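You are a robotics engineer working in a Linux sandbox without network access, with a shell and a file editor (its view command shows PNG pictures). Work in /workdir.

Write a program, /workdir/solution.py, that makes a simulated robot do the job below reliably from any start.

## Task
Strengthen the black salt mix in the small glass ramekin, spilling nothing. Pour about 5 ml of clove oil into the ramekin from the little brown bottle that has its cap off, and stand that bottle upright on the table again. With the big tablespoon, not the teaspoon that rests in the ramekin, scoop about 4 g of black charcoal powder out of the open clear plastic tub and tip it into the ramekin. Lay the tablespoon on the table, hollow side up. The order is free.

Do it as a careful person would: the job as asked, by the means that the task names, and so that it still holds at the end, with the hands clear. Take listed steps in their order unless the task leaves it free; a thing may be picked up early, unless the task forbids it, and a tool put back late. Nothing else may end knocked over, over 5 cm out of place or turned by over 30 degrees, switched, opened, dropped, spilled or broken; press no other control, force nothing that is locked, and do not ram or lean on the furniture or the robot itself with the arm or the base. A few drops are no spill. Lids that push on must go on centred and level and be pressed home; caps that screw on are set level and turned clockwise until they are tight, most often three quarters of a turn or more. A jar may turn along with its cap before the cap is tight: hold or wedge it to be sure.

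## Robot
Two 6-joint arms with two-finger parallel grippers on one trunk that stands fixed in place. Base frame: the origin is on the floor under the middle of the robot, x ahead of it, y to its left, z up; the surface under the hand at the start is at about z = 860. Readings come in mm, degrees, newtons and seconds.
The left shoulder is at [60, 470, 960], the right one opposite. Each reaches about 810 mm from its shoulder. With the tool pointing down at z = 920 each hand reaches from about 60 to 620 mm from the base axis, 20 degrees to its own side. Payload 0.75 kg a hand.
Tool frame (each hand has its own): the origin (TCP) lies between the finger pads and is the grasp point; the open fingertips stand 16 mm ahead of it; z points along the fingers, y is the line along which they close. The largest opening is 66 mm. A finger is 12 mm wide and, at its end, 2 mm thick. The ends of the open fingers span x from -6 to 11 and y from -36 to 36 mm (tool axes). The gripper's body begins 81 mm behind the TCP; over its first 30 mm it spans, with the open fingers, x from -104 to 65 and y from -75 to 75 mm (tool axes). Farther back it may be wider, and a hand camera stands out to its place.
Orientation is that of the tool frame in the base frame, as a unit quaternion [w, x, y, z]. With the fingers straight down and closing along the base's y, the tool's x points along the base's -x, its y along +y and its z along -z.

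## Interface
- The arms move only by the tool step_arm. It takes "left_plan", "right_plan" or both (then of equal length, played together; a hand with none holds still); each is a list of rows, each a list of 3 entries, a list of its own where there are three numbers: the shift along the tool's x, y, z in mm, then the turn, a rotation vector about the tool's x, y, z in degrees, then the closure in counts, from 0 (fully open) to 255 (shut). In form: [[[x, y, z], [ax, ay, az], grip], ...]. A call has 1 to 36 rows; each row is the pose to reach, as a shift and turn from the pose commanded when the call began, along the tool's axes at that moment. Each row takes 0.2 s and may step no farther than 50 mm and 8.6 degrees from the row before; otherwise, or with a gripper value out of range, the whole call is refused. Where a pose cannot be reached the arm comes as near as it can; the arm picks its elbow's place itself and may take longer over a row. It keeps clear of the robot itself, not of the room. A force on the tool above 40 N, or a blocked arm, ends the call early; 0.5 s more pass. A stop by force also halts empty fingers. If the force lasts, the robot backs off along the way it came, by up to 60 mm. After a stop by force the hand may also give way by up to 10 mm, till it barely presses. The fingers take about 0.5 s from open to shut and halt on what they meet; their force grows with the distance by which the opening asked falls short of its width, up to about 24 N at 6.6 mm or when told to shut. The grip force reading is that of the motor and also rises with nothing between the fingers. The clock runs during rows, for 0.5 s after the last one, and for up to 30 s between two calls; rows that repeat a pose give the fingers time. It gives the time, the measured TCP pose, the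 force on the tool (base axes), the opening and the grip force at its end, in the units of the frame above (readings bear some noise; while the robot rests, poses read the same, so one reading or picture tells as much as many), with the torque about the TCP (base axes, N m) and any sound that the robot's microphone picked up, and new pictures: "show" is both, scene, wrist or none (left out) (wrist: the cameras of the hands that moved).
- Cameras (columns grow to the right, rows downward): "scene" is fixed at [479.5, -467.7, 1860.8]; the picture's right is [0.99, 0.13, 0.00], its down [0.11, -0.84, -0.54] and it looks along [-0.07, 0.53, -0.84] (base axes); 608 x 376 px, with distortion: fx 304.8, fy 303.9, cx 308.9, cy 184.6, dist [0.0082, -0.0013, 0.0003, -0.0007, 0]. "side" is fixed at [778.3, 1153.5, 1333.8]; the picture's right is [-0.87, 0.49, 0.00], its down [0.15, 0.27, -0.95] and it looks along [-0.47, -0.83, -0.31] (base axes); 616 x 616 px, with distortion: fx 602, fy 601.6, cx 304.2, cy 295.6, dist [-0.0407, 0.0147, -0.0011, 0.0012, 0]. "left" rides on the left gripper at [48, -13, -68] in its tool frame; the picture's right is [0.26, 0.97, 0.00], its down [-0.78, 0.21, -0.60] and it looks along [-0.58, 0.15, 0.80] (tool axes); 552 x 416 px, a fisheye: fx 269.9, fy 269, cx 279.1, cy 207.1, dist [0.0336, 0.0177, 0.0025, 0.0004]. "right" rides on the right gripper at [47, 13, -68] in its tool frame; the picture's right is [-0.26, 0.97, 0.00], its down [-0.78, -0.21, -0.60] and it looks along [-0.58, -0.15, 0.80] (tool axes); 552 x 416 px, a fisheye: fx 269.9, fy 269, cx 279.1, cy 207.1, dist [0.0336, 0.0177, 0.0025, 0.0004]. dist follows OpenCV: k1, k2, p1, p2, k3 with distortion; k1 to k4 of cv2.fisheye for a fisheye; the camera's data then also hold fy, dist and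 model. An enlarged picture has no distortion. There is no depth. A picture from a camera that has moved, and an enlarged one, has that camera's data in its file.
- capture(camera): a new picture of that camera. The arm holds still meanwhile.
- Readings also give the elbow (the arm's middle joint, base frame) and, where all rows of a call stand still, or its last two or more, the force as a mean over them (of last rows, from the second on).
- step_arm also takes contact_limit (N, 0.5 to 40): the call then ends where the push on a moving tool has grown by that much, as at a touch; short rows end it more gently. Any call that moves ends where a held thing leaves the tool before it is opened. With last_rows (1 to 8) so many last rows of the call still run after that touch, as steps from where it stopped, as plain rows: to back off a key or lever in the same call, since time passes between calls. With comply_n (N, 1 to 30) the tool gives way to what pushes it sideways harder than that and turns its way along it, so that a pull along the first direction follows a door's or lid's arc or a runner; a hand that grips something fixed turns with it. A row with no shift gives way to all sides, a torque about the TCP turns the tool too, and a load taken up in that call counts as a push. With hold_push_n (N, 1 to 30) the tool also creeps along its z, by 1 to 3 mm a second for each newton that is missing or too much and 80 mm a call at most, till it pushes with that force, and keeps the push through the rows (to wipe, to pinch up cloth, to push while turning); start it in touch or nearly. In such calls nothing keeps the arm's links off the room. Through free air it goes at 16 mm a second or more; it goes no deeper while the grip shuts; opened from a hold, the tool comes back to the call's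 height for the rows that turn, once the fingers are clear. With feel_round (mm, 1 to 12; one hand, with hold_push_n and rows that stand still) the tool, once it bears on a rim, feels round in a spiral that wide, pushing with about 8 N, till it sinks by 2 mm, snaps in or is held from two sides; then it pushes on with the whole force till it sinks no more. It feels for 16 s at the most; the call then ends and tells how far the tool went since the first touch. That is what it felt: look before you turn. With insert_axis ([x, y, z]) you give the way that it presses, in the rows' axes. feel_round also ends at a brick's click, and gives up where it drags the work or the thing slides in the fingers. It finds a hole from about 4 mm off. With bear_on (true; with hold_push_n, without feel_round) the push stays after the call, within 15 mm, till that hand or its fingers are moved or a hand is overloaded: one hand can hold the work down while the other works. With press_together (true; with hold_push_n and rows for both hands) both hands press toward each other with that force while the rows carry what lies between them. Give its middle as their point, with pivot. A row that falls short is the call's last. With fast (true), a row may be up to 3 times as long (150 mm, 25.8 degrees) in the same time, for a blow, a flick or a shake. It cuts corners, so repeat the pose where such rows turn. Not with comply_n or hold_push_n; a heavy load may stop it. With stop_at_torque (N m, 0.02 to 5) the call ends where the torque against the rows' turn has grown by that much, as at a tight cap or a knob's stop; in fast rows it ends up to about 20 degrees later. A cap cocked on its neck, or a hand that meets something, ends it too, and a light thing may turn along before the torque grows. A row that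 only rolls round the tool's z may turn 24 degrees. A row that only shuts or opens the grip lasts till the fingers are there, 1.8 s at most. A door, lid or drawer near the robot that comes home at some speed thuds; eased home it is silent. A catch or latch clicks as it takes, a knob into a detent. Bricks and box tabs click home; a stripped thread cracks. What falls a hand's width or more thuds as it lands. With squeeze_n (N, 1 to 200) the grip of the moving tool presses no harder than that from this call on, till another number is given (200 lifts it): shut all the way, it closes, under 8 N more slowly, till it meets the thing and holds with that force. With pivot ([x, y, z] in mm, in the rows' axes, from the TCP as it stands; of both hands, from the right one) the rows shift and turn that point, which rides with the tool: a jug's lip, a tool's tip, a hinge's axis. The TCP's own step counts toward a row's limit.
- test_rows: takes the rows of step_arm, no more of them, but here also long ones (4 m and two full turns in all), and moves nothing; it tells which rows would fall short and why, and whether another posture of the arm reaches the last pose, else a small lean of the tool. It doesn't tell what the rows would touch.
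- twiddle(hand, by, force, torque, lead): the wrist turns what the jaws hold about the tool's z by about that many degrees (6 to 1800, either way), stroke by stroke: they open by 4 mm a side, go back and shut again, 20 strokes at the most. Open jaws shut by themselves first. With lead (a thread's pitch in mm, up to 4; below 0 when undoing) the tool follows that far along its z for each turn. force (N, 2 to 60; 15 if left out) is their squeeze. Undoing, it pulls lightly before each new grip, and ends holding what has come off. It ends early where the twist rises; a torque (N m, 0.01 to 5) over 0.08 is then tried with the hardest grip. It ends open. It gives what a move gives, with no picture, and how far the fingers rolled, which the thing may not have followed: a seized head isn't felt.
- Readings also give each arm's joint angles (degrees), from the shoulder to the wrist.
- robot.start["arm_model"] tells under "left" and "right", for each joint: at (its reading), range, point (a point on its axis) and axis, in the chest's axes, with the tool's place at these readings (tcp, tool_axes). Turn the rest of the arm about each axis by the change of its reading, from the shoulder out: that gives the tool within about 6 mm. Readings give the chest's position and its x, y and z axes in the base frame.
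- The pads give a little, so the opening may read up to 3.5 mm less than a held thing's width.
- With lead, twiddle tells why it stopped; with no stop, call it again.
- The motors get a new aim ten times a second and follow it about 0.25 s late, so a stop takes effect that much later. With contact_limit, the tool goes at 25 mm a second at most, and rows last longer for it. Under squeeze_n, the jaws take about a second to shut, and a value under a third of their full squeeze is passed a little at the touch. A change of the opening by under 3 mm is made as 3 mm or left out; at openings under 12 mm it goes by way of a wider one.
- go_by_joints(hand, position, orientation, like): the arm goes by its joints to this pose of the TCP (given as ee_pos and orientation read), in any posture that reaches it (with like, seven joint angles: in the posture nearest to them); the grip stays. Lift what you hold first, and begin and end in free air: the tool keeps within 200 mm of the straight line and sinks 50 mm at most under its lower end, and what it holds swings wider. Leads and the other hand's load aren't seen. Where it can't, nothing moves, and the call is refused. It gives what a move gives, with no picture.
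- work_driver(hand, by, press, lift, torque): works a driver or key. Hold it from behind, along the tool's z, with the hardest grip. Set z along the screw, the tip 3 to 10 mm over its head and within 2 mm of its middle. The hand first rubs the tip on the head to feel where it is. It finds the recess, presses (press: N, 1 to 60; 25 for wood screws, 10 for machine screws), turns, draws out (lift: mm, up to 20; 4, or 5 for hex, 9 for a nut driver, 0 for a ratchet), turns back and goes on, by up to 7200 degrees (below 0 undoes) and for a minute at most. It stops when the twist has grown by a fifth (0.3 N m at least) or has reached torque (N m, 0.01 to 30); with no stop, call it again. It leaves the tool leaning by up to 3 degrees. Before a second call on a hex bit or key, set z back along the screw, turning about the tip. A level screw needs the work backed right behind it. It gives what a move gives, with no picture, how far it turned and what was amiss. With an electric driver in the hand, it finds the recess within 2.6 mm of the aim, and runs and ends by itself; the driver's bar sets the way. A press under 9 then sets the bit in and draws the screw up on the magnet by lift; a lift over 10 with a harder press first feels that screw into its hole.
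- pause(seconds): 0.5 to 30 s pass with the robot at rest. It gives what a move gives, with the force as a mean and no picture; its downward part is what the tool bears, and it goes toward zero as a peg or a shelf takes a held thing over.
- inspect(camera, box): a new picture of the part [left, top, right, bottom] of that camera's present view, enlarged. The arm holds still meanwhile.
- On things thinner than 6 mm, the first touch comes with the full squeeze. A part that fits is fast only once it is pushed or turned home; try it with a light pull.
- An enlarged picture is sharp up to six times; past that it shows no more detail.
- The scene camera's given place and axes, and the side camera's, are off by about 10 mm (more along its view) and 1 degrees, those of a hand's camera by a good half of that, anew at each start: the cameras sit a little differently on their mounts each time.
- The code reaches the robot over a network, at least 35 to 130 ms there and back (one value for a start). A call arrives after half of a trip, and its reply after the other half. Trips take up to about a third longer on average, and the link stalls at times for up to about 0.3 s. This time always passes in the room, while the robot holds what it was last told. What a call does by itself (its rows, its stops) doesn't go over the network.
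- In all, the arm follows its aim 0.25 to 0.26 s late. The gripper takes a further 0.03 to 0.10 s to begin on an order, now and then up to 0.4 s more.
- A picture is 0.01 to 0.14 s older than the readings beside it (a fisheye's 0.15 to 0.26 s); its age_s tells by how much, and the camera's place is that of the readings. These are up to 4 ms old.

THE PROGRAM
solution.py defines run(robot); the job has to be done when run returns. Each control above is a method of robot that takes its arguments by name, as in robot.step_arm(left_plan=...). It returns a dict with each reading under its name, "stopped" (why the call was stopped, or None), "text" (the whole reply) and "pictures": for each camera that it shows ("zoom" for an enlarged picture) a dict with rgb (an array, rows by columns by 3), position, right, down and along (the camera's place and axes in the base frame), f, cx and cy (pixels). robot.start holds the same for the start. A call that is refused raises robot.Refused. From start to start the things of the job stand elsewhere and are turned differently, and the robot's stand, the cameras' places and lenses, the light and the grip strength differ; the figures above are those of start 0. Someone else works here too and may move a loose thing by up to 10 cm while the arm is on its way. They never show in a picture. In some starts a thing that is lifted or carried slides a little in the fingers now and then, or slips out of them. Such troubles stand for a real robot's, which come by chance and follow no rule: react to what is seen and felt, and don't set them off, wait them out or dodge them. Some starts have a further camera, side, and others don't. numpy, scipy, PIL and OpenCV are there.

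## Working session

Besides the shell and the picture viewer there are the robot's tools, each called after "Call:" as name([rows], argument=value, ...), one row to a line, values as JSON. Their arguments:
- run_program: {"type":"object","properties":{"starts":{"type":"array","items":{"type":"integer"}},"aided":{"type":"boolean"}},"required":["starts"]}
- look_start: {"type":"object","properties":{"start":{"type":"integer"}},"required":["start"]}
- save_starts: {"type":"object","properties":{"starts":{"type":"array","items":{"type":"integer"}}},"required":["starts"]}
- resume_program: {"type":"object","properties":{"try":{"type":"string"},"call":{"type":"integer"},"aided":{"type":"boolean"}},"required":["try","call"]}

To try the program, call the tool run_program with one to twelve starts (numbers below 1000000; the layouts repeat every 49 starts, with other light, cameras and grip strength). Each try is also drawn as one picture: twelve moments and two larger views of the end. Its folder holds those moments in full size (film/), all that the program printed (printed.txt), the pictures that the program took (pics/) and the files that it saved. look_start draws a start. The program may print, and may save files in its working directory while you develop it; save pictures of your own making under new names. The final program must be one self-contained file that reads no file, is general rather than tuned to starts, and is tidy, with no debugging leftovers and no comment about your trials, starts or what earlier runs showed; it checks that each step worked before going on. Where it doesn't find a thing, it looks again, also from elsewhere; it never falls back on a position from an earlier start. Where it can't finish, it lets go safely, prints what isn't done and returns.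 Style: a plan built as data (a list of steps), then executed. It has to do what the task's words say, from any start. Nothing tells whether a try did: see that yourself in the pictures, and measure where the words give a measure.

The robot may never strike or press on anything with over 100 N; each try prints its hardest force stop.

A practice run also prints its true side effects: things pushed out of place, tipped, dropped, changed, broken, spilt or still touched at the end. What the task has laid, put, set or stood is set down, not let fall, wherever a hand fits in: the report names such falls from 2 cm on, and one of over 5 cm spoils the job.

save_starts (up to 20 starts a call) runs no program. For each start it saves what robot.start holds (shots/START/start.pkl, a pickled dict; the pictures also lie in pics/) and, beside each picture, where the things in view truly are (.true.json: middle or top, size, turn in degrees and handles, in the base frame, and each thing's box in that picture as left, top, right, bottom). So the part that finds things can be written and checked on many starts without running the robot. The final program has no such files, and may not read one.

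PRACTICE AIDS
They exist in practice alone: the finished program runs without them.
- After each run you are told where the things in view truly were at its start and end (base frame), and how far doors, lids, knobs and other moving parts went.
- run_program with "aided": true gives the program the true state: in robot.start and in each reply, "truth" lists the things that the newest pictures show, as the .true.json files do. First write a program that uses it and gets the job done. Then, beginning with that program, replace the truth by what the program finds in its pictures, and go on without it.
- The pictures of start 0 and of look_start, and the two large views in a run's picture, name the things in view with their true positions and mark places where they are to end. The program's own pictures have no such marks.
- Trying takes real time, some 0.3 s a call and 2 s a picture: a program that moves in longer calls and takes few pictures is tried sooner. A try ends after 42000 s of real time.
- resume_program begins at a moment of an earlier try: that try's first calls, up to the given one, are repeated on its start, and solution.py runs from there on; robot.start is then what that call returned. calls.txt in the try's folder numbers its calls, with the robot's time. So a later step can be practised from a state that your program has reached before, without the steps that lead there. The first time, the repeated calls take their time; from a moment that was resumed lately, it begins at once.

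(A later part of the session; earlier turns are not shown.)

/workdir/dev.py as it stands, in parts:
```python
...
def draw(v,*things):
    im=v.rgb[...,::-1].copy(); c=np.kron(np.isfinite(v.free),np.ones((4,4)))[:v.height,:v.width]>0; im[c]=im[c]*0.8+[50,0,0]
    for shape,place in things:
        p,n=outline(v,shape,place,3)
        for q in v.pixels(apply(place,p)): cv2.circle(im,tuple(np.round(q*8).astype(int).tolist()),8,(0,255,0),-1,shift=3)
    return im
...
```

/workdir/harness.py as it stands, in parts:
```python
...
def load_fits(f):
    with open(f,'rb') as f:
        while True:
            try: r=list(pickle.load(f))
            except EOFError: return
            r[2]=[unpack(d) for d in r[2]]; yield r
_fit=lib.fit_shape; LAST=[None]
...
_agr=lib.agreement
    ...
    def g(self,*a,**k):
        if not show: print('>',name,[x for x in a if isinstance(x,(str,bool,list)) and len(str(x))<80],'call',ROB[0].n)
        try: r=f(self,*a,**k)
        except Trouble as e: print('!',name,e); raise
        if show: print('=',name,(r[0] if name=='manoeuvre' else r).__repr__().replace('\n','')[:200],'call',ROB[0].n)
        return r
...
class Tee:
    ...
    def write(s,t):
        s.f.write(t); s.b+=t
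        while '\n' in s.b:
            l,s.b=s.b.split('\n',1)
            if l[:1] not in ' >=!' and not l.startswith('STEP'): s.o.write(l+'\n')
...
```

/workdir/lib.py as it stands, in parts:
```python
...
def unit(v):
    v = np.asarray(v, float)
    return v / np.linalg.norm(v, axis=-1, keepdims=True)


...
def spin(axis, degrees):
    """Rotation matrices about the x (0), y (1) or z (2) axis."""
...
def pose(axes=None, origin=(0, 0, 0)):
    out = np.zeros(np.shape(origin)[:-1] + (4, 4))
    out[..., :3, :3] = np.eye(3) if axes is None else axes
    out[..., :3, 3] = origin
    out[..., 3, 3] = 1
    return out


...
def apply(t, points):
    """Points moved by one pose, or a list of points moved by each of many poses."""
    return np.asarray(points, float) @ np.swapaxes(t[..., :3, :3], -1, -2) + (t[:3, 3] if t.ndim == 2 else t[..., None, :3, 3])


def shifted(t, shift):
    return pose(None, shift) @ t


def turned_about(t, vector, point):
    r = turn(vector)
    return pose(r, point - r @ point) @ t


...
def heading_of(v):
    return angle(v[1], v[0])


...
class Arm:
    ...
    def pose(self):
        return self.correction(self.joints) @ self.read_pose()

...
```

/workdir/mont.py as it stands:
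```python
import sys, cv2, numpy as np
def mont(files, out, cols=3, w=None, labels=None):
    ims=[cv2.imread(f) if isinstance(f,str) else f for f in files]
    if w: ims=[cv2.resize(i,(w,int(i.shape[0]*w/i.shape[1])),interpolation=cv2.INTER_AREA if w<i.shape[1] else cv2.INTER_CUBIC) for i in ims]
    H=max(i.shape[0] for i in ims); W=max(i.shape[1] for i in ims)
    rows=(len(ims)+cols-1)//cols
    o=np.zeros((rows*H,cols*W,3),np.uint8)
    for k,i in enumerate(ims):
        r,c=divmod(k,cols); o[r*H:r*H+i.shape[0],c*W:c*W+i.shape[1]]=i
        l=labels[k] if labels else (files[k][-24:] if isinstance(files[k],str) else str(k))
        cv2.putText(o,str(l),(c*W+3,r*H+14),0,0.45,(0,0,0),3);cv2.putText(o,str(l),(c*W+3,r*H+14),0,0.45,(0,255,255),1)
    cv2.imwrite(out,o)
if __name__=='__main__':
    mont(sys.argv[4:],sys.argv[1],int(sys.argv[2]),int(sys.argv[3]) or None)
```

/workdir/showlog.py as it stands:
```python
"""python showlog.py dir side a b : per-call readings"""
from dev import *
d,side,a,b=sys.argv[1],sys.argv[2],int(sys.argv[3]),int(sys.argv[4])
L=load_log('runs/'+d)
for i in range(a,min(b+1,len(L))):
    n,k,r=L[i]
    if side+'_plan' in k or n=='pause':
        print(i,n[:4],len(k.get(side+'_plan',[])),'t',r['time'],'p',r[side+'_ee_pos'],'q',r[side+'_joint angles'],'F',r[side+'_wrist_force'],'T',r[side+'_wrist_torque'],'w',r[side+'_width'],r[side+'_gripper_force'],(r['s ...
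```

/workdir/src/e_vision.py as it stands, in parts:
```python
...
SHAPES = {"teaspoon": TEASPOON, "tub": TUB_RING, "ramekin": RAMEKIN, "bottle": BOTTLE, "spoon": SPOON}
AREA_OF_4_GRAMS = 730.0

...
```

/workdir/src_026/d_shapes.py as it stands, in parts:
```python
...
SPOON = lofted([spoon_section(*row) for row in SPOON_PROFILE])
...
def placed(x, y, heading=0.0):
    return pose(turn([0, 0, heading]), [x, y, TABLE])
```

```bash
cd /workdir
sed -i 's/AREA_OF_4_GRAMS = 730/AREA_OF_4_GRAMS = 755/' src/e_vision.py; grep -n "AREA_OF_4_GRAMS =" src/*.py; grep -v " tub s\|ramekin s\|bottle s\|missing \[\]" runs/027_start8/out.txt | sed -n '/STEP lay the/,$p' | head -75 | cut -c1-150
```

```text
src/e_vision.py:217:AREA_OF_4_GRAMS = 755.0
STEP lay the tablespoon on the table call 267 t 337.5
   fit 69 call 269 spoon sr 0.45 at [339.9  62.  998.3] d [0. 0. 0.] [0. 0. 0.]
   fit 70 call 269 spoon sr 0.47 at [341.2  61.2 997.4] d [ 1.5 -1.  -0.4] [-1.9  1.3  0.1]
   grip slant -17.7 u -54 in tool [ 0.  -1.2  8.7] w 10.3
= manoeuvre (array([[   0.49,    0.87,    0.  ,  524.04],       [  -0.87,    0.49,   -0.  , -373.13],       [  -0.  ,    0.  ,    1.  ,  860.  ],     
   ease right [ 0.4  0.3 -0.2] F [ 0.9 -0.9 -2.5]
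   open right 0 {'squeeze_n': 3.0} 11.1 5.3 [ 533.1 -385.  1009.8]
Could not lay the tablespoon on the table: the right arm stopped: stopped in row 15 (right hand): the held thing left the tool; the commanded pose is 
STEP get clear call 281 t 363.6
   open right 30 {'squeeze_n': 200} 30.0 0.2 [ 508.6 -342.8  960.9]
   open left 46.4 {'squeeze_n': 200} 46.4 0.1 [ 270.7  470.7 1141.3]
STEP find the things call 289 t 371.8
> search [['spoon']] call 289
   cand spoon [(517, -384, 0.69), (586, -537, 0.24)]
   fit 75 call 295 spoon s 0.58 at [ 518.7 -382.9  860. ] d [-0.5  2.   0. ] [0.  0.  2.5]
STEP take the tablespoon call 295 t 371.8
   open right 32 {} 33.0 0.0 [ 269.  -468.9 1141.7]
= manoeuvre (54, 54, 15) call 296
   fit 78 call 302 spoon sr 0.55 at [ 518.9 -382.7  860. ] d [-0.1  0.2  0. ] [0.  0.  0.3]
   ease right [-0.  -0.6 -2.3] F [11.8  6.7  1.5]
   fit 79 call 306 spoon sr 0.53 at [ 518.8 -381.7  860. ] d [-1.   0.3  0. ] [ 0.   0.  -0.3]
   ease right [-0.4 -0.2  2.5] F [1.6 2.3 0.6]
   open right 0 {'squeeze_n': 200} 9.4 27.9 [ 505.2 -346.7  877.6]
   open right 0 {} 9.4 27.7 [ 505.2 -346.7  877.6]
   grip slant 53.4 u -41 in tool [ 9.5 -0.1  7.1] w 9.4
Could not take the tablespoon: the right arm stopped: stopped in row 6 (right hand): the held thing left the tool; the commanded pose is now the measu
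STEP get clear call 312 t 392.0
   open right 30 {'squeeze_n': 200} 30.0 0.1 [ 506.6 -347.   935.7]
   open left 46.4 {'squeeze_n': 200} 46.4 0.1 [ 270.7  470.7 1141.4]
STEP find the things call 320 t 400.6
> search [['spoon']] call 320
   cand spoon [(517, -384, 0.56), (586, -537, 0.23), (805, -267, 0.19)]
   fit 82 call 326 spoon s 0.37 at [ 514.3 -379.4  860. ] d [-5.2 -1.2  0. ] [0.  0.  0.5]
   fit 83 call 328 spoon sr 0.14 at [ 589.3 -534.4  860. ] d [-3.  3.  0.] [ 0.   0.  -0.5]
   fit 84 call 329 spoon s 0.15 at [ 807.8 -267.   860. ] d [1.4 2.5 0. ] [0.  0.  3.2]
   fit 85 call 331 spoon sr 0.18 at [ 417.9 -110.2  933. ] d [ 1.8  0.7 -1.8] [-0.3  2.9  1.6]
   fit 86 call 331 spoon sr 0.22 at [ 367.2 -189.5  934.3] d [ 5.1 -2.   3.2] [-6.6  0.3  1.2]
   fit 87 call 331 spoon sr 0.23 at [ 365.8 -192.6  936.1] d [1.5 0.2 2.2] [-1.3 -0.1  3.2]
   cand spoon [(517, -384, 0.52), (562, -528, 0.29), (508, -570, 0.23), (565, -582, 0.22), (547, -483, 0.22), (661, -567, 0.16)]
   fit 88 call 341 spoon s 0.37 at [ 514.2 -379.3  860. ] d [-5.3 -1.2  0. ] [0.  0.  0.5]
   fit 89 call 343 spoon sr 0.10 at [ 563.7 -529.2  860. ] d [1.6 1.3 0. ] [ 0.   0.  -2.7]
   fit 90 call 345 spoon sr 0.08 at [ 502.8 -568.9  860. ] d [ 2.3 -4.8 -0. ] [ 0.   0.  -0.7]
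   fit 91 call 347 spoon sr 0.10 at [ 561.3 -579.7  860. ] d [-2.7 -3.4 -0. ] [ 0.   0.  -3.4]
   fit 92 call 349 spoon sr 0.19 at [ 551.  -482.5  860. ] d [1.1 3.8 0. ] [0.  0.  2.6]
   fit 93 call 351 spoon sr 0.16 at [ 406.9 -200.7  934.8] d [ 4.  -3.8  2.8] [ 0.6 -3.8 -2.7]
   fit 94 call 351 spoon sr 0.17 at [ 408.9 -202.2  932.1] d [ 4.5 -3.9 -0.5] [-8.5 -5.2 -3.8]
   fit 95 call 351 spoon sr 0.19 at [ 432.4 -111.2  939.1] d [-7.3  0.6 -2. ] [-2.3  1.7 -3.2]
   cand spoon [(514, -378, 0.57), (802, -579, 0.3), (559, -531, 0.28), (571, -582, 0.25), (508, -570, 0.2), (703, -576, 0.19)]
   fit 96 call 362 spoon sr 0.45 at [ 513.9 -376.4  860. ] d [-1.6  0.4  0. ] [0.  0.  1.3]
   fit 97 call 364 spoon sr 0.12 at [ 807.5 -579.3  860. ] d [5.4 0.8 0. ] [0.  0.  1.4]
   fit 98 call 365 spoon s 0.13 at [ 563.8 -529.7  860. ] d [-0.1  4.9  0. ] [0.  0.  1.2]
   fit 99 call 366 spoon s 0.10 at [ 568.1 -577.5  860. ] d [-4.9 -2.1  0. ] [ 0.   0.  -1.9]
   fit 100 call 367 spoon s 0.07 at [ 502.1 -573.8  860. ] d [ 6.6 -2.3  0. ] [ 0.   0.  -0.1]
STEP take the tablespoon call 367 t 418.3
   open right 32 {} 33.0 0.0 [ 270.2 -469.4 1141.4]
= manoeuvre (54, 54, 15) call 372
   fit 103 call 378 spoon sr 0.36 at [ 514.7 -380.1  860. ] d [ 3.8 -0.5  0. ] [ 0.   0.  -1.2]
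   ease right [-0.7 -1.4 -3.1] F [ 2.3  1.1 -2.2]
   fit 104 call 382 spoon sr 0.38 at [ 510.9 -364.3  860. ] d [-12.4   1.2   0. ] [ 0.   0.  -0.8]
Could not take the tablespoon: the spoon is not where it should be
STEP get clear call 382 t 436.1
   open right 33.0 {'squeeze_n': 200} 33.0 0.0 [ 500.7 -342.1  919.7]
   open left 46.4 {'squeeze_n': 200} 46.4 0.0 [ 271.4  468.2 1141.2]
   fit 107 call 391 spoon s 0.37 at [ 513.8 -376.5  860. ] d [ 0.1 -0.1  0. ] [ 0.   0.  -0.6]
STEP take the tablespoon call 391 t 444.9
   open right 32 {} 33.0 0.0 [ 270.2 -470.5 1140.6]
= manoeuvre (54, 54, 15) call 392
   fit 110 call 398 spoon sr 0.37 at [ 514.8 -379.8  860. ] d [ 3.5 -0.3  0. ] [ 0.   0.  -1.1]
   ease right [-0.4  0.9 -2. ] F [8.6 5.3 0.1]
   fit 111 call 402 spoon sr 0.37 at [ 511.9 -369.6  860. ] d [-7.1  0.4  0. ] [ 0.   0.  -0.9]
Could not take the tablespoon: the spoon is not where it should be
STEP get clear call 402 t 455.4
   open right 33.0 {'squeeze_n': 200} 33.0 0.0 [ 501.  -339.9  920.5]
   open left 46.4 {'squeeze_n': 200} 46.4 0.1 [ 271.5  468.1 1141.4]
   fit 114 call 411 spoon s 0.38 at [ 513.8 -376.5  860. ] d [ 0.1 -0.1  0. ] [ 0.   0.  -0.6]
```

View /workdir/runs/027_start8/film.png

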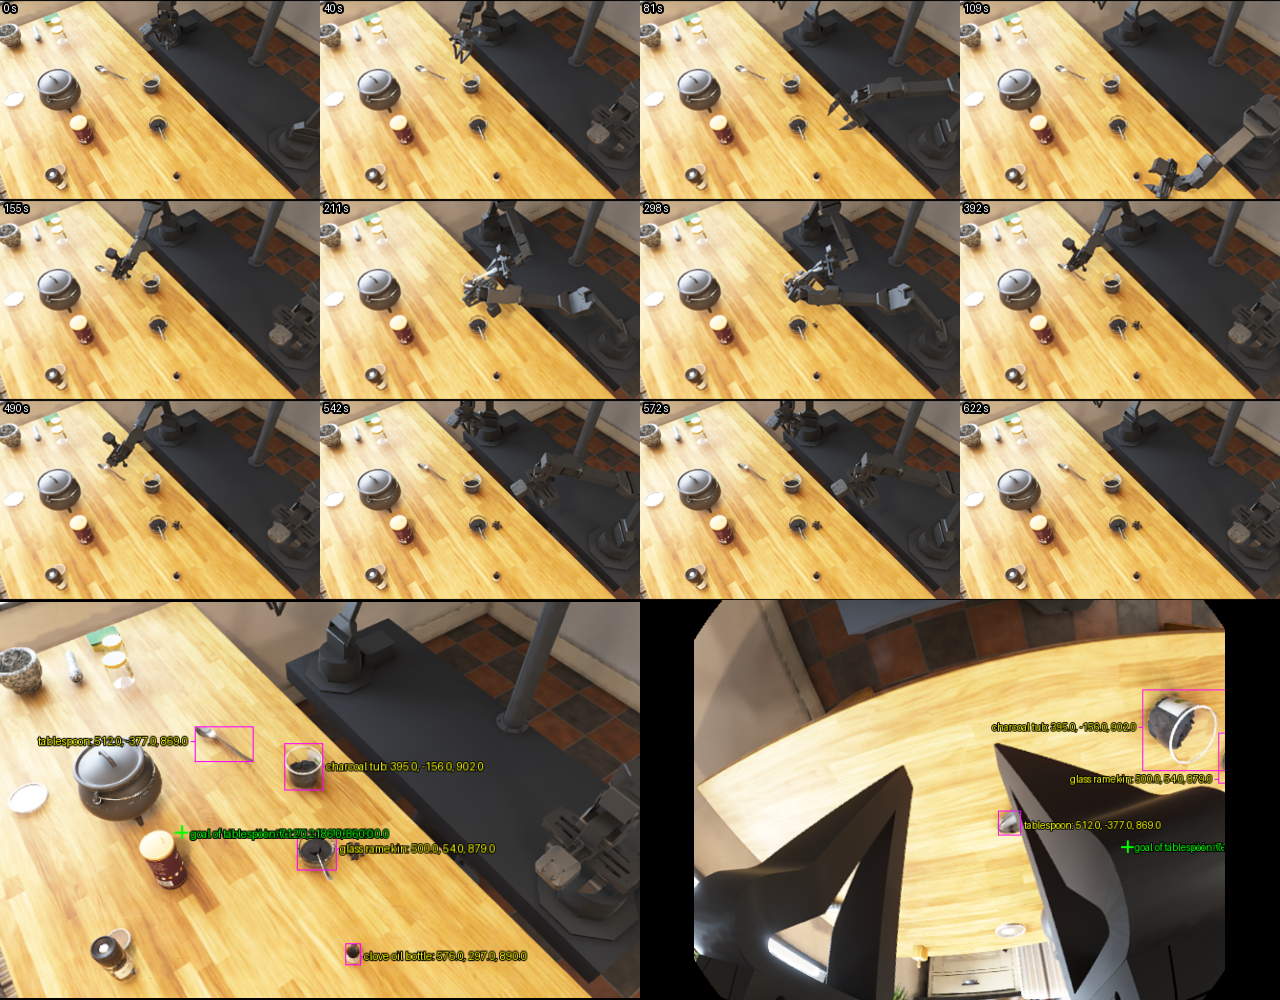

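```bash
cd /workdir; export OMP_NUM_THREADS=1; python mont.py /tmp/m.jpg 1 1100 runs/027_start8/f079_spoon.jpg runs/027_start8/f104_spoon.jpg; python showlog.py 027_start8 right 276 283 | cut -c1-200; python showlog.py 027_start8 right 306 313 | cut -c1-200; grep -h "grip slant\|open .* 0 {'squeeze_n': 1.5" runs/027_start{7,28,18,2,14}/out.txt | uniq | cut -c1-80 | head -40
```

```text
277 step 12 t 356.9 p [529.5, -388.0, 1006.9] q [23.5, 21.1, 0.0, 77.8, -34.5, 81.6, 97.0] F [4.2, 3.2, 8.3] T [-0.07, 0.36, -0.22] w 10.3 28.0  
278 step 1 t 357.7 p [529.6, -388.2, 1006.9] q [23.5, 21.1, 0.0, 77.9, -34.6, 81.6, 97.0] F [0.9, -0.9, -2.5] T [-0.01, -0.32, 0.23] w 10.3 28.0  
279 step 3 t 358.8 p [529.5, -388.0, 1006.9] q [23.5, 21.0, 0.0, 77.8, -34.5, 81.6, 97.0] F [1.6, 0.5, -2.3] T [0.0, -0.29, 0.16] w 11.1 5.3  
280 step 34 t 362.9 p [504.4, -346.4, 958.2] q [29.5, 22.9, 0.0, 84.5, -34.8, 78.5, 107.2] F [2.5, 1.8, 0.7] T [0.17, 0.05, 0.0] w 0.0 12.5 stopped in row 15 (right hand): the held thing left the tool
282 step 3 t 365.0 p [504.5, -346.4, 958.4] q [29.5, 22.9, 0.0, 84.5, -34.8, 78.5, 107.2] F [0.6, 2.2, -1.8] T [0.06, -0.07, 0.02] w 30.0 0.2  
283 step 1 t 365.8 p [505.1, -346.3, 972.2] q [29.5, 22.1, 0.0, 83.0, -34.5, 80.1, 105.9] F [0.6, -0.4, -8.7] T [0.09, -0.33, 0.21] w 30.0 0.1  
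307 step 8 t 385.8 p [500.3, -350.7, 875.7] q [29.4, 30.6, 0.0, 89.1, -36.1, 72.0, 115.9] F [4.2, 4.7, 12.3] T [-0.3, 0.5, -0.28] w 33.6 1.3  
308 step 1 t 386.6 p [500.2, -350.6, 875.7] q [29.4, 30.6, 0.0, 89.1, -36.1, 72.0, 115.8] F [1.6, 2.3, 0.6] T [-0.1, 0.21, -0.15] w 33.2 0.3  
309 step 3 t 387.9 p [500.2, -350.7, 875.8] q [29.4, 30.6, 0.0, 89.1, -36.1, 72.0, 115.8] F [2.7, 2.5, 0.4] T [-0.21, 0.24, -0.21] w 9.4 27.9  
310 step 3 t 389.1 p [500.2, -350.7, 875.8] q [29.4, 30.6, 0.0, 89.1, -36.1, 72.0, 115.8] F [3.1, 2.5, -0.1] T [-0.19, 0.21, -0.16] w 9.4 27.7  
311 step 9 t 391.2 p [501.9, -350.6, 933.2] q [29.3, 25.9, 0.0, 84.9, -34.8, 78.8, 110.5] F [1.8, 2.0, 1.2] T [0.08, 0.18, -0.07] w 0.0 20.9 stopped in row 6 (right hand): the held thing left the tool
313 step 3 t 393.3 p [502.1, -350.6, 933.4] q [29.3, 25.9, 0.0, 84.9, -34.8, 78.8, 110.5] F [0.3, 0.8, -1.0] T [-0.15, 0.19, -0.18] w 30.0 0.1  
   grip slant 113.9 u -40 in tool [ 6.5  0.  11.6] w 9.6
   grip slant 53.6 u -41 in tool [8.7 0.  6.6] w 9.1
   open right 0 {'squeeze_n': 1.5} 10.1 2.7 [ 487.3 -366.2  876.8]
   grip slant 33.0 u -41 in tool [8.7 0.  6.6] w 9.1
   grip slant 31.8 u -36 in tool [8.1 0.7 6.8] w 9.1
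   grip slant -9.9 u -55 in tool [2.1 0.  7. ] w 10.6
   grip slant 102.2 u -43 in tool [ 7.1 -0.  11.5] w 9.7
   grip slant 53.5 u -45 in tool [9.8 0.1 8.7] w 9.7
   open right 0 {'squeeze_n': 1.5} 10.8 3.4 [ 530.3 -243.7  878.6]
   grip slant 33.0 u -46 in tool [10.5  0.1  8. ] w 9.9
   grip slant 33.5 u -45 in tool [ 9.5 -0.7  6.9] w 9.9
   grip slant -9.8 u -54 in tool [ 0.8 -0.   7.4] w 10.6
   grip slant -8.0 u -52 in tool [1.4 0.7 7. ] w 10.6
   grip slant -9.7 u -55 in tool [1.5 1.2 7.2] w 10.6
   grip slant -10.2 u -54 in tool [ 0.9 -0.4  7.1] w 10.6
   grip slant 53.7 u -39 in tool [8.7 0.  6.9] w 9.4
   grip slant -10.0 u -55 in tool [-0.9  0.   7.2] w 10.4
   grip slant 65.7 u -40 in tool [ 9.3 -0.1  7.9] w 9.5
   open right 0 {'squeeze_n': 1.5} 10.3 4.0 [ 427.4 -305.2  877.7]
   grip slant 54.0 u -40 in tool [ 9.3 -0.1  7.9] w 9.5
   grip slant 53.7 u -41 in tool [ 9.7 -0.9  7.6] w 9.5
   grip slant -10.3 u -55 in tool [ 3.  -0.   7.3] w 10.6
   grip slant 114.4 u -40 in tool [ 6.2  0.  12.7] w 9.4
   grip slant 54.0 u -40 in tool [9.  0.1 7.5] w 9.4
   grip slant -10.1 u -54 in tool [0.7 0.  7.5] w 10.4
   grip slant -10.6 u -52 in tool [0.4 0.7 7.7] w 10.4
```

View /tmp/m.jpg

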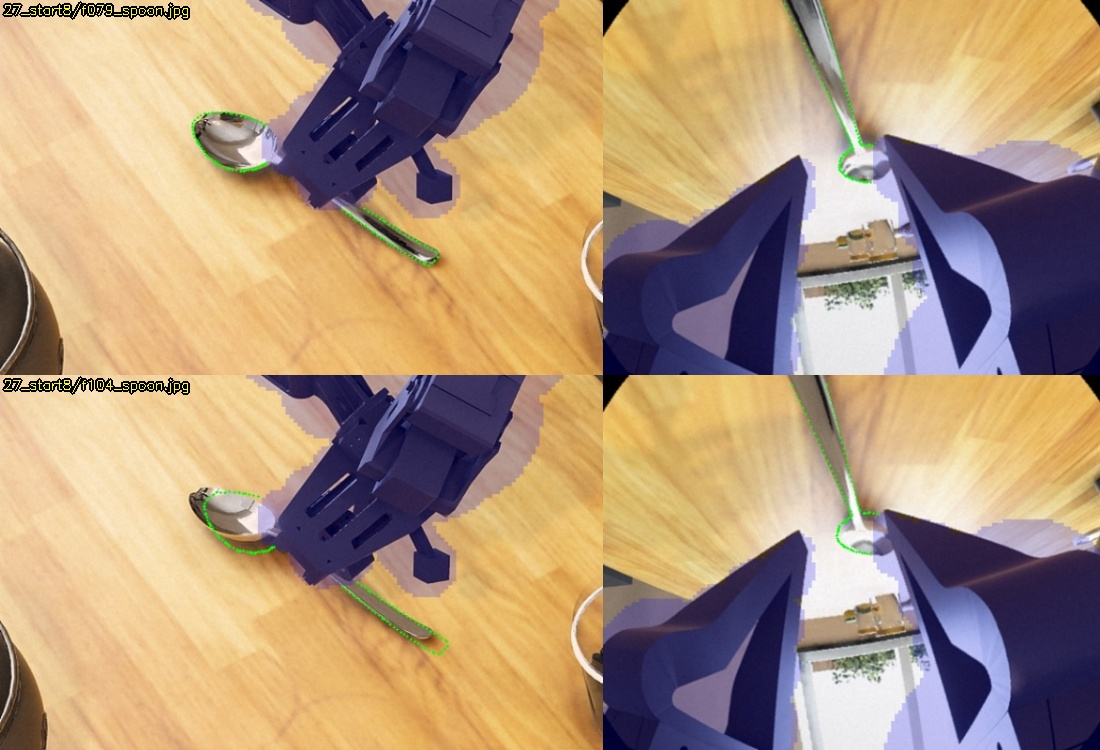

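```bash
cd /workdir
sed -n '/^def fit_shape/,/^AREA_OF/p' src/e_vision.py; grep -n "def on_table" -A3 src/*.py; grep -n "^def " src/a_geom.py | cut -d: -f2 | tr '\n' ' '; grep -n "SPOON" src/d_shapes.py | cut -c1-150; for f in runs/02[367]*/out.txt; do grep -A1 "open .* 28 " $f | grep fit | sed 's/.* d //' | tr '\n' ' '; done
```

```text
def fit_shape(views, shape, guess, spread, about=None, reaches=(9.0, 3.0, 1.5)):
    """The pose near a guess at which a shape's outline lies on the pictures' edges, and the share of it that does.

    spread gives the likely turn and shift from the guess, in the axes of the frame `about`.
    """
    about = guess if about is None else about
    spread = np.asarray(spread, float)
    random = np.random.default_rng(0)
    best, width, steps, support = np.zeros(6), spread.copy(), 41, 0.0
    for reach in reaches:
        frame = about @ nudge(best)
        parts = [edge_profiles(view, shape, frame @ inverse(about) @ guess, frame, reach, steps) for view in views]
        parts = [part for part in parts if part is not None]
        if not parts:
            return guess, 0.0
        response, slopes, weight = (np.concatenate(group) for group in zip(*parts))
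        response = np.pad(response.astype(np.float32), ((0, 0), (1, 1)))
        rows = np.arange(len(response), dtype=np.float32)
        mean, scatter = np.zeros(6), np.diag(width)
        for count, smooth in ((1500, 1.5), (500, 1.0), (400, 0.7), (300, 0.3), (300, 0.3), (300, 0.3)):
            trials = np.vstack([mean, mean + random.standard_normal((count, len(scatter))) @ scatter])
            columns = (trials @ slopes.T + steps // 2 + 1).astype(np.float32)
            values = cv2.remap(ndimage.gaussian_filter1d(response, smooth, axis=1), columns,
                               np.tile(rows, (len(trials), 1)), cv2.INTER_LINEAR) @ weight / weight.sum()
            order = np.argsort(0.002 * (((best + trials) / (spread + 1e-9)) ** 2).sum(1) - values)[:25]
            mean, support = trials[order[0]], values[order[0]]
            scatter = (trials[order] - mean) / 5
        best = best + mean
        width = np.minimum(spread, 0.25 * reach / np.sqrt(np.mean((slopes * 2 * reach / steps) ** 2, 0) + 1e-9) / 2)
    return about @ nudge(best) @ inverse(about) @ guess, float(support)


PLAN_CELL = 3.0
PLAN_GRID = table_grid(130, 900, 720, PLAN_CELL)
ROOM_GRID = table_grid(130, 1250, 1100, 10.0)


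def traits(view):
    """For each pixel, how far it is unlike wood, dark, a thin white line, and glaring."""
    rgb = view.rgb.astype(np.float32)
    bright = np.percentile(rgb[..., 0], 85)
    warmth = rgb[..., 0] - rgb[..., 2]
    usual = np.median(warmth[rgb[..., 0] > 0.75 * bright])
    size = int(np.clip(view.focal[0] * 9 / (view.pose[2, 3] - TABLE), 5, 31)) | 1
    line = cv2.morphologyEx(rgb[..., 2], cv2.MORPH_TOPHAT, np.ones((size, size)))
    return np.clip(np.dstack([(0.8 - warmth / max(usual, 60)) / 0.35, (0.6 - rgb[..., 0] / bright) / 0.2,
                              (line - 15) / 35, (rgb[..., 0] / bright - 0.72) / 0.12]), 0, 1).astype(np.float32)


class Plan:
    """What several views agree on in level slices over the table."""

    def __init__(self, views, corners=None):
        self.views = [(view, traits(view)) for view in views]
        self.on_top = corners is None or inset(PLAN_GRID, corners) > 12
        self.slices = {}

    def at(self, height):
        if height not in self.slices:
            total, count = 0.0, 0.15
            for view, image in self.views:
                pixels, seen = view.sees(PLAN_GRID + height * UP)
                total, count = total + sample(image, pixels) * seen[..., None], count + seen[..., None]
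            self.slices[height] = ((total / count) ** 2).astype(np.float32)
        return self.slices[height]

    def ring(self, trait, height, inner, outer):
        half = int(outer / PLAN_CELL) + 1
        radius = np.hypot(*np.mgrid[-half:half + 1, -half:half + 1]) * PLAN_CELL
        kernel = ((radius >= inner) & (radius <= outer)).astype(np.float32)
        return cv2.filter2D(self.at(height)[..., trait], -1, kernel / kernel.sum())

    def probe(self, height, offsets, beyond):
        image = np.where(self.on_top, self.at(height)[..., 0], np.float32(beyond))
        return sum(cv2.warpAffine(image, np.array([[1, 0, -y / PLAN_CELL], [0, 1, -x / PLAN_CELL]]), image.shape[::-1])
                   for x, y in offsets) / len(offsets)

    def tub(self):
        return self.ring(2, 70, 43.2, 46.7) * (0.3 + self.ring(1, 14, 0, 28)), None

    def ramekin(self):
        clear = (1 - self.ring(0, 14, 52, 62)) * (1 - self.ring(1, 80, 0, 25))
        return self.ring(1, 14, 12, 33) * clear - 2 * self.ring(2, 70, 43.2, 46.7), None

    def bottle(self):
        body = np.minimum(self.ring(0, 14, 0, 9), self.ring(1, 42, 0, 6)) * self.ring(1, 54, 0, 4)
        return body * (1 - self.ring(0, 54, 15, 21)) * (1 - self.ring(1, 14, 21, 27)), None

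    def spoon(self):
        scores, headings = [], np.arange(0, 360, 4)
        for heading in headings:
            def part(height, points, beyond=0.0):
                return self.probe(height, np.array(points) @ turn([0, 0, heading])[:2, :2].T, beyond)

            handle = np.minimum(part(3, [(-88, 0), (-72, 0), (-56, 0)]), 0.2 + part(14, [(-15, 0), (0, 0), (15, 0)]))
            beside = np.maximum(*[part(3, [(-80, y), (-50, y), (-20, y), (10, y)]) for y in (-16, 16)])
            bowl = part(14, [(50, 0), (66, 12), (66, -12), (86, 0)], 0.7)
            scores.append(np.maximum(handle - beside, 0) * bowl * (1 - part(14, [(66, 34), (66, -34), (113, 0)])))
        return np.max(scores, 0), headings[np.argmax(scores, 0)]

    def candidates(self, name):
        """Places on the table that look like a thing, with their scores, the best first."""
        score, headings = getattr(self, name)()
        score = score * self.on_top
        peaks = np.argwhere((score == ndimage.maximum_filter(score, 15)) & (score > max(0.02, 0.3 * score.max())))
        peaks = sorted(map(tuple, peaks), key=lambda k: -score[k])
        return [(placed(*PLAN_GRID[k][:2], 0.0 if headings is None else headings[k]), score[k]) for k in peaks]

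    def handle_headings(self, middle, line):
        """The likeliest headings of a handle that sticks out of a vessel along a line, which is given for heading 0."""
        headings = np.arange(0, 360, 2)
        points = middle + line @ spin(2, -headings)
        total, count = 0.0, 0.3
        for view, image in self.views:
            pixels, seen = view.sees(points)
            total, count = total + sample(image[..., 0], pixels) * seen, count + seen
        score = ndimage.white_tophat((total / count).mean(1), 11, mode="wrap")
        peaks = np.flatnonzero(score == ndimage.maximum_filter1d(score, 9, mode="wrap"))
        return headings[peaks[np.argsort(-score[peaks])[:3]]]

    def bare(self):
        """The share of the views that show bare wood at each place."""
        wood, count = 0.0, 1.0
        for view, image in self.views:
            pixels, seen = view.sees(ROOM_GRID)
            unlike, dark, _, _ = np.moveaxis(sample(image, pixels), -1, 0)
            wood, count = wood + (1 - unlike) * (1 - dark) * seen, count + seen
        return wood / count

    def table(self):
        """The corners of the table's top."""
        parts, count = ndimage.label(ndimage.binary_opening(self.bare() > 0.35, iterations=2))
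        if not count:
            raise Trouble("the table is not to be seen")
        top = ROOM_GRID[parts == 1 + np.argmax(np.bincount(parts.ravel())[1:])]
        return cv2.boxPoints(cv2.minAreaRect(top[:, :2].astype(np.float32)))

    def heights(self, corners):
        """How high things may stand wherever the views agree that something hides the table."""
        tops = np.zeros(ROOM_GRID.shape[:2])
        for height, top in ((10, 50), (50, 90), (90, 300)):
            total, count = 0.0, 0.5
            for view, image in self.views:
                pixels, seen = view.sees(ROOM_GRID + height * UP)
                unlike, _, _, glare = np.moveaxis(sample(image, pixels), -1, 0)
                eye = view.pose[:3, 3]
                seen &= inset(eye + (ROOM_GRID - eye) * (eye[2] - TABLE) / max(eye[2] - TABLE - height, 1), corners) > 15
                total, count = total + unlike * (1 - glare) * seen, count + seen
            borne = ndimage.binary_dilation(tops > 0, iterations=3) | (height < 20)
            tops[(total / count > 0.7) & borne & (inset(ROOM_GRID, corners) > 10)] = top
        return tops


def inset(points, corners):
    """How far points lie inside a convex outline."""
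    inward = unit(np.roll(corners, -1, 0) - corners)[:, ::-1] * [-1, 1]
    inward *= np.sign(inward[0] @ (corners[2] - corners[0]))
    return ((points[..., None, :2] - corners) * inward).sum(-1).min(-1)


SHAPES = {"teaspoon": TEASPOON, "tub": TUB_RING, "ramekin": RAMEKIN, "bottle": BOTTLE, "spoon": SPOON}
AREA_OF_4_GRAMS = 755.0
src/e_vision.py:226:def on_table(place):
src/e_vision.py-227-    return place[2, 3] < TABLE + 10
src/e_vision.py-228-
src/e_vision.py-229-
def unit(v) def turn(vector) def turn_vector(matrix) def spin(axis, degrees) def angle(y, x) def pose(axes=None, origin=(0, 0, 0)) def inverse(t) def apply(t, points) def shifted(t, shift) def turned_about(t, vector, point) def blend(a, b, share) def gap(a, b) def level(heading) def heading_of(v) def wrap(degrees) def tool_axes(heading, pitch, roll=0.0) 20:SPOON_PROFILE = np.array([
26:SPOON = lofted([spoon_section(*row) for row in SPOON_PROFILE])
27:SPOON_TIP = np.array([99.5, 0.0, 15.0])
28:SPOON_BOWL = np.array([67.0, 0.0, 13.5])
38:TEASPOON_PROFILE = np.array([(14, 2.2, 34, 2), (29, 2.4, 39, 2), (44, 3.0, 43, 2), (58, 3.6, 46.5, 2), (72, 4.2, 50.5, 2),
40:TEASPOON = lofted([spoon_section(*row) for row in TEASPOON_PROFILE[2:]])
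[-0.1  0.4  0. ] [ 0.   0.  -0.3] [0.8 3.2 0. ] [0.  0.  1.6] [2.4 0.1 0. ] [0.  0.  0.4] [-2.1 -0.5  0. ] [ 0.   0.  -0.6] [2.6 3.3 0. ] [0.  0.  1.3] [ 1.1 -0.7  0. ] [ 0.   0.  -0.5] [ 2.9 -0.4  0. ] [ 0.   0.  -1.3] [ 1.4 -1.6  0. ] [ 0.   0.  -0.1] [-2.3 -0.8  0. ] [ 0.   0.  -1.3] [-1.9  4.3  0. ] [0.  0.  1.9] [-5.6  0.4  0. ] [ 0.   0.  -0.8] [-0.4  1.9  0. ] [ 0.   0.  -0.1] [-0.3 -1.8  0. ] [ 0.   0.  -1.1] [ 2. -3.  0.] [ 0.   0.  -1.1] [ 1.8 -0.7  0. ] [0.  0.  0.1] [4.2 2.9 0. ] [0.  0.  1.2] [1.3 0.6 0. ] [0.  0.  0.7] [ 1.2 -2.3  0. ] [ 0.   0.  -0.7] [-3.   0.4  0. ] [ 0.   0.  -0.1] [1.4 0.8 0. ] [ 0.   0.  -0.8] [-2.5  0.5  0. ] [ 0.   0.  -0.3] [-1.4 -0.4  0. ] [0.  0.  0.8] [-1.3  3.3  0. ] [0.  0.  0.2] [1.7 1.6 0. ] [0.  0.  1.5] [5.3 3.5 0. ] [0.  0.  2.2] [-1.6 -0.7  0. ] [ 0.   0.  -0.5] [1.6 5.7 0. ] [0.  0.  2.9] [0.5 0.6 0. ] [ 0.   0.  -0.6] [ 0.1 -0.   0. ] [ 0.   0.  -1.1] [ 3.2  1.4 -0. ] [0.  0.  1.5] [ 0.2 -0.   0. ] [0.  0.  0.1] [4.1 0.9 0. ] [0.  0.  0.1] [-2.6 -0.2  0. ] [0.  0.  0.7] [ 2.9 -0.2  0. ] [ 0.   0.  -0.9] [-0.2  0.6  0. ] [ 0.   0.  -0.9] [1.  0.3 0. ] [ 0.   0.  -0.3] 
```

```bash
cd /workdir; export OMP_NUM_THREADS=1; sed -n '218,243p' src/e_vision.py; sed -n '20,26p' src/d_shapes.py; cat > ft.py <<'E'
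import harness,glob
from harness import *
F=pose(spin(1,-2.4)@spin(0,180),[0,0,19.3])
print(apply(F,[(25,0,18.2),(99.5,0,15),(-52,0,4.4)]).round(1))
def flat(p): return placed(*p[:2,3],heading_of(p[:3,0]))
def both(views,g):
    o=[]
    for m in (np.eye(4),F):
        p,_=harness._fit(views,SPOON,flat(g)@m,[0,0,3,5,5,0],flat(g)); o.append((harness._agr(views,'spoon',p),p))
    return o
for d in ['027_start8','027_start7','027_start2','026_start3','026_start25','026_start34']:
    out=[]
    for n,name,views,guess,a,k,p,s in load_fits('runs/%s/fits.pkl'%d):
        if name=='spoon' and p[2,3]<865 and s>0.3 and not (d=='027_start8' and n>112):
            o=both(views,p); out.append('%d%s %.2f/%.2f'%(n,''.join(v.side[0] for v in views),o[0][0],o[1][0]))
            if d=='027_start8' and n in (96,103,104):
                q,_=harness._fit(views,SPOON,o[1][1],[4,4,1,2,2,4]); print(n,'free',harness._agr(views,'spoon',q),q[:3,3].round(1),q[2,:3].round(3))
    print(d,'; '.join(out))
E
python ft.py
```

```text
def agreement(views, name, place):
    """How well the views show a thing there, each being allowed to be off by a millimetre or two."""
    shares = [fit_shape([view], SHAPES[name], place, [0, 0, 0.3, 1.2, 1.2, 1.2], reaches=(3.0,))[1] for view in views]
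    return float(np.mean([share for share in shares if share] or 0.0))


def on_table(place):
    return place[2, 3] < TABLE + 10


def fit_thing(views, name, guess):
    """The place of a thing near a guess and how sure that is; one that stands in the tub is partly hidden."""
    spread = [0, 0, 2.4 * (name == "spoon"), 4, 4, 0] if on_table(guess) else [6, 3, 3, 4, 3, 3]
    for _ in range(3):
        place, _ = fit_shape(views, SHAPES[name], guess, spread, reaches=(9.0, 3.0))
        if gap(place, guess)[0] < 3:
            break
        guess = place
    return place, agreement(views, name, place) / (1.0 if on_table(guess) else 0.75)


def grams_on(spoon, views):
    """The weight of the powder in a spoon, from how much of its bowl is dark in all views, beginning at the tip."""
    grid = np.dstack(np.meshgrid(np.arange(98.5, 45, -1), np.arange(-20, 21), SPOON_BOWL[2]))
SPOON_PROFILE = np.array([
    (-99.5, 4.8, 2.4, 2), (-96, 6.1, 2.2, 2), (-84, 6.1, 2.0, 2), (-70, 5.9, 2.9, 2), (-55, 5.5, 5.0, 2.2),
    (-35, 4.7, 8.5, 2.3), (-15, 3.8, 12.0, 2.4), (5, 3.0, 15.6, 2.5), (17, 2.6, 17.5, 2.5), (25, 2.7, 18.1, 2.5),
    (31, 3.1, 17.5, 2.5), (36, 4.0, 15.6, 2.5), (38, 7.8, 14.8, 4.5), (42, 13.2, 14.2, 8), (48, 17.8, 13.7, 10.8),
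    (56, 20.6, 13.4, 12.7), (65, 21.2, 13.3, 13.3), (75, 19.7, 13.5, 12.6), (85, 16.0, 13.9, 10.3),
    (93, 11.3, 14.4, 7.2), (97, 7.8, 14.7, 4.8), (99.5, 4.5, 15.0, 2)])
SPOON = lofted([spoon_section(*row) for row in SPOON_PROFILE])
[[ 25.7  -0.    2.2]
 [100.   -0.    8.5]
 [-51.8  -0.   12.7]]
96 free 0.37218612909574045 [ 515.3 -375.5  878.5] [ 0.08 -0.23 -0.97]
103 free 0.3142721843217689 [ 515.3 -385.7  877.5] [ 0.12  0.02 -0.99]
104 free 0.3044677981293823 [ 509.5 -365.8  875.9] [ 0.08 -0.05 -1.  ]
027_start8 4sr 0.55/0.29; 7s 0.59/0.39; 18s 0.59/0.39; 30sr 0.55/0.38; 31sr 0.55/0.38; 34s 0.59/0.39; 37sr 0.56/0.37; 38sr 0.55/0.39; 75s 0.58/0.41; 78sr 0.55/0.40; 79sr 0.54/0.43; 82s 0.37/0.27; 88s 0.37/0.27; 96sr 0.45/0.29; 103sr 0.37/0.31; 104sr 0.38/0.29; 107s 0.38/0.27; 110sr 0.36/0.27; 111sr 0.37/0.28
027_start7 4sr 0.61/0.37; 7s 0.59/0.40; 18s 0.59/0.40; 30sr 0.62/0.51; 31sr 0.65/0.45; 36sr 0.65/0.56; 39r 0.58/0.50; 40r 0.51/0.48; 96sr 0.57/0.41
027_start2 9sr 0.55/0.31; 13s 0.55/0.36; 24s 0.55/0.36; 36sr 0.55/0.34; 41sr 0.59/0.34; 44sr 0.63/0.42; 45sr 0.59/0.40; 90sr 0.55/0.39
026_start3 4sr 0.59/0.36; 8s 0.53/0.33; 16s 0.52/0.33; 23s 0.52/0.33; 36s 0.52/0.33; 44s 0.52/0.32; 64s 0.52/0.32; 77sr 0.56/0.38; 78sr 0.53/0.37; 135sr 0.58/0.40
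026_start25 4sr 0.53/0.36; 8s 0.56/0.40; 16s 0.56/0.40; 36s 0.56/0.40; 49sr 0.59/0.48; 50sr 0.59/0.46; 56sr 0.60/0.45; 60srl 0.53/0.29; 61srl 0.51/0.33; 118srl 0.55/0.29
026_start34 8sr 0.48/0.35; 16s 0.42/0.28; 23s 0.41/0.28; 43s 0.42/0.28; 54sr 0.49/0.38; 55sr 0.48/0.35; 121sr 0.48/0.39
```

```bash
cd /workdir; export OMP_NUM_THREADS=1; cat > ft2.py <<'E'
import harness,glob
from harness import *
def flat(p): return placed(*p[:2,3],heading_of(p[:3,0]))
V=[];ims=[]
for n,name,views,guess,a,k,p,s in load_fits('runs/027_start8/fits.pkl'):
    if n==96: V+=views; g=flat(p)
    if n in (103,104): V+=views[1:]
    if n>104: break
best=[]
for pitch in (2.4,-3,-9):
  for roll in (165,180,195):
    q=g@pose(spin(1,pitch)@spin(0,roll),[0,0,18]); 
    q,_=harness._fit(V,SPOON,q,[5,3,1,4,4,3]); s=harness._agr(V,'spoon',q); best.append((s,q)); print(pitch,roll,round(s,2),q[:3,3].round(1),q[2,:3].round(3))
q=max(best,key=lambda b:b[0])[1]
ims=[cv2.resize(i,(i.shape[1]*380//i.shape[0],380)) for v in V for i in [draw(v,(SPOON,q))]]
W=max(i.shape[1] for i in ims); ims=[np.pad(i,((0,0),(0,W-i.shape[1]),(0,0))) for i in ims]
cv2.imwrite('/tmp/m.jpg',np.vstack([np.hstack(ims[:2]),np.hstack(ims[2:])]))
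E
python ft2.py
```

```text
2.4 165 0.29 [ 515.3 -373.7  879.4] [-0.04  0.22 -0.97]
2.4 180 0.3 [ 513.7 -373.3  882.7] [-0.06  0.1  -0.99]
2.4 195 0.34 [ 511.7 -377.   882.1] [ 0.04 -0.36 -0.93]
-3 165 0.3 [ 515.3 -372.4  875.1] [ 0.05  0.25 -0.97]
-3 180 0.32 [ 514.1 -377.4  881.1] [ 0.04 -0.21 -0.98]
-3 195 0.34 [ 511.6 -377.   881.7] [ 0.04 -0.36 -0.93]
-9 165 0.32 [ 515.  -371.6  882.9] [ 0.17  0.23 -0.96]
-9 180 0.31 [ 513.5 -374.8  874. ] [ 0.15 -0.14 -0.98]
-9 195 0.32 [ 510.1 -377.3  879.4] [ 0.07 -0.36 -0.93]
```

View /tmp/m.jpg

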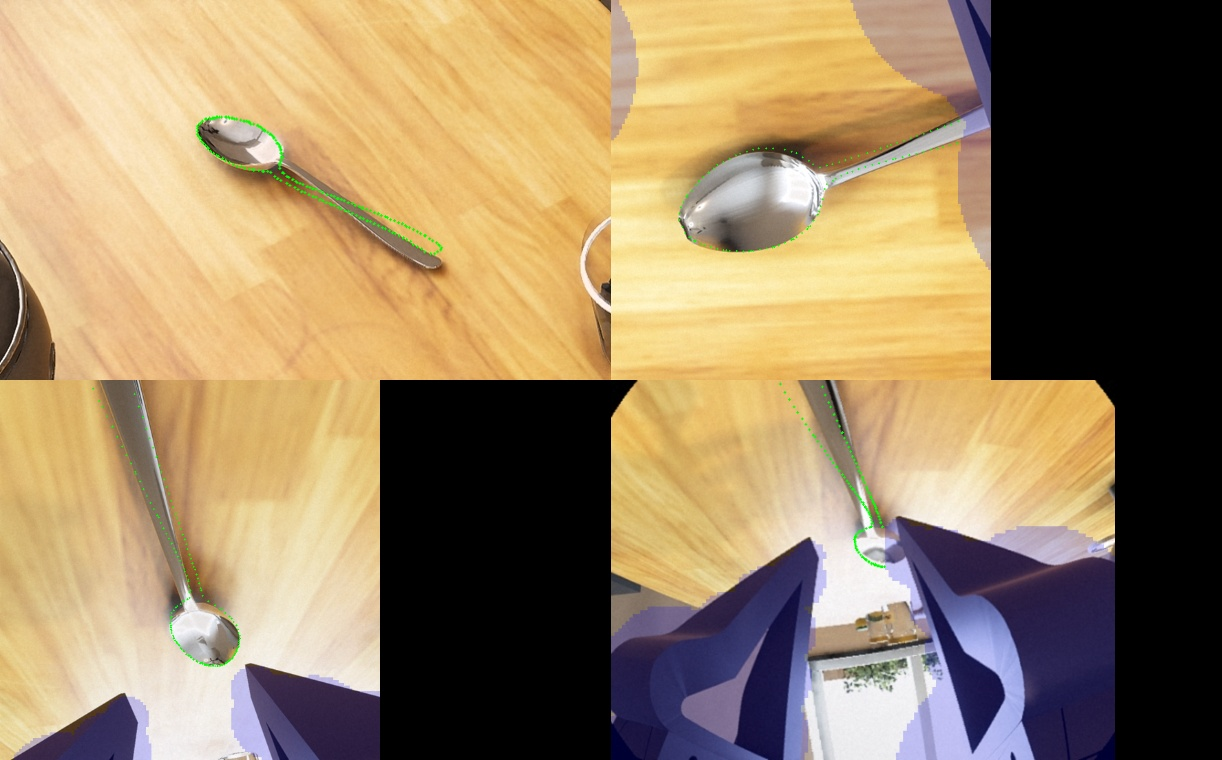

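```bash
cd /workdir; export OMP_NUM_THREADS=1; python - <<'E'
s=open('ft2.py').read()
s=s.replace("(2.4,-3,-9)","(0,)").replace("(165,180,195)","(-75,-55,-35,-15,0,15,35,55,75)").replace("g@pose(spin(1,pitch)@spin(0,roll),[0,0,18]);","g@shifted(turned_about(np.eye(4),unit(np.array([160,0,14.]))*roll,np.array([-90,0,1.])),abs(roll)/15*UP);").replace("[5,3,1,4,4,3]","[8,1.5,2,4,4,2]")
open('ft2.py','w').write(s)
E
python ft2.py
```

```text
0 -75 0.22 [ 503.  -377.9  866.2] [ 0.1  -0.96  0.28]
0 -55 0.35 [ 506.9 -379.1  864.7] [ 0.02 -0.52  0.85]
0 -35 0.36 [ 508.7 -379.   862.2] [ 0.05 -0.38  0.92]
0 -15 0.52 [ 517.2 -376.1  860.5] [0.01 0.23 0.97]
0 0 0.53 [ 517.3 -375.9  861.1] [-0.    0.26  0.96]
0 15 0.53 [ 517.3 -375.8  861.1] [-0.    0.26  0.96]
0 35 0.53 [ 517.3 -376.   861.1] [-0.    0.27  0.96]
0 55 0.37 [ 524.9 -376.1  865.4] [0.08 0.73 0.68]
0 75 0.35 [ 526.9 -375.8  867.6] [0.11 0.86 0.5 ]
```

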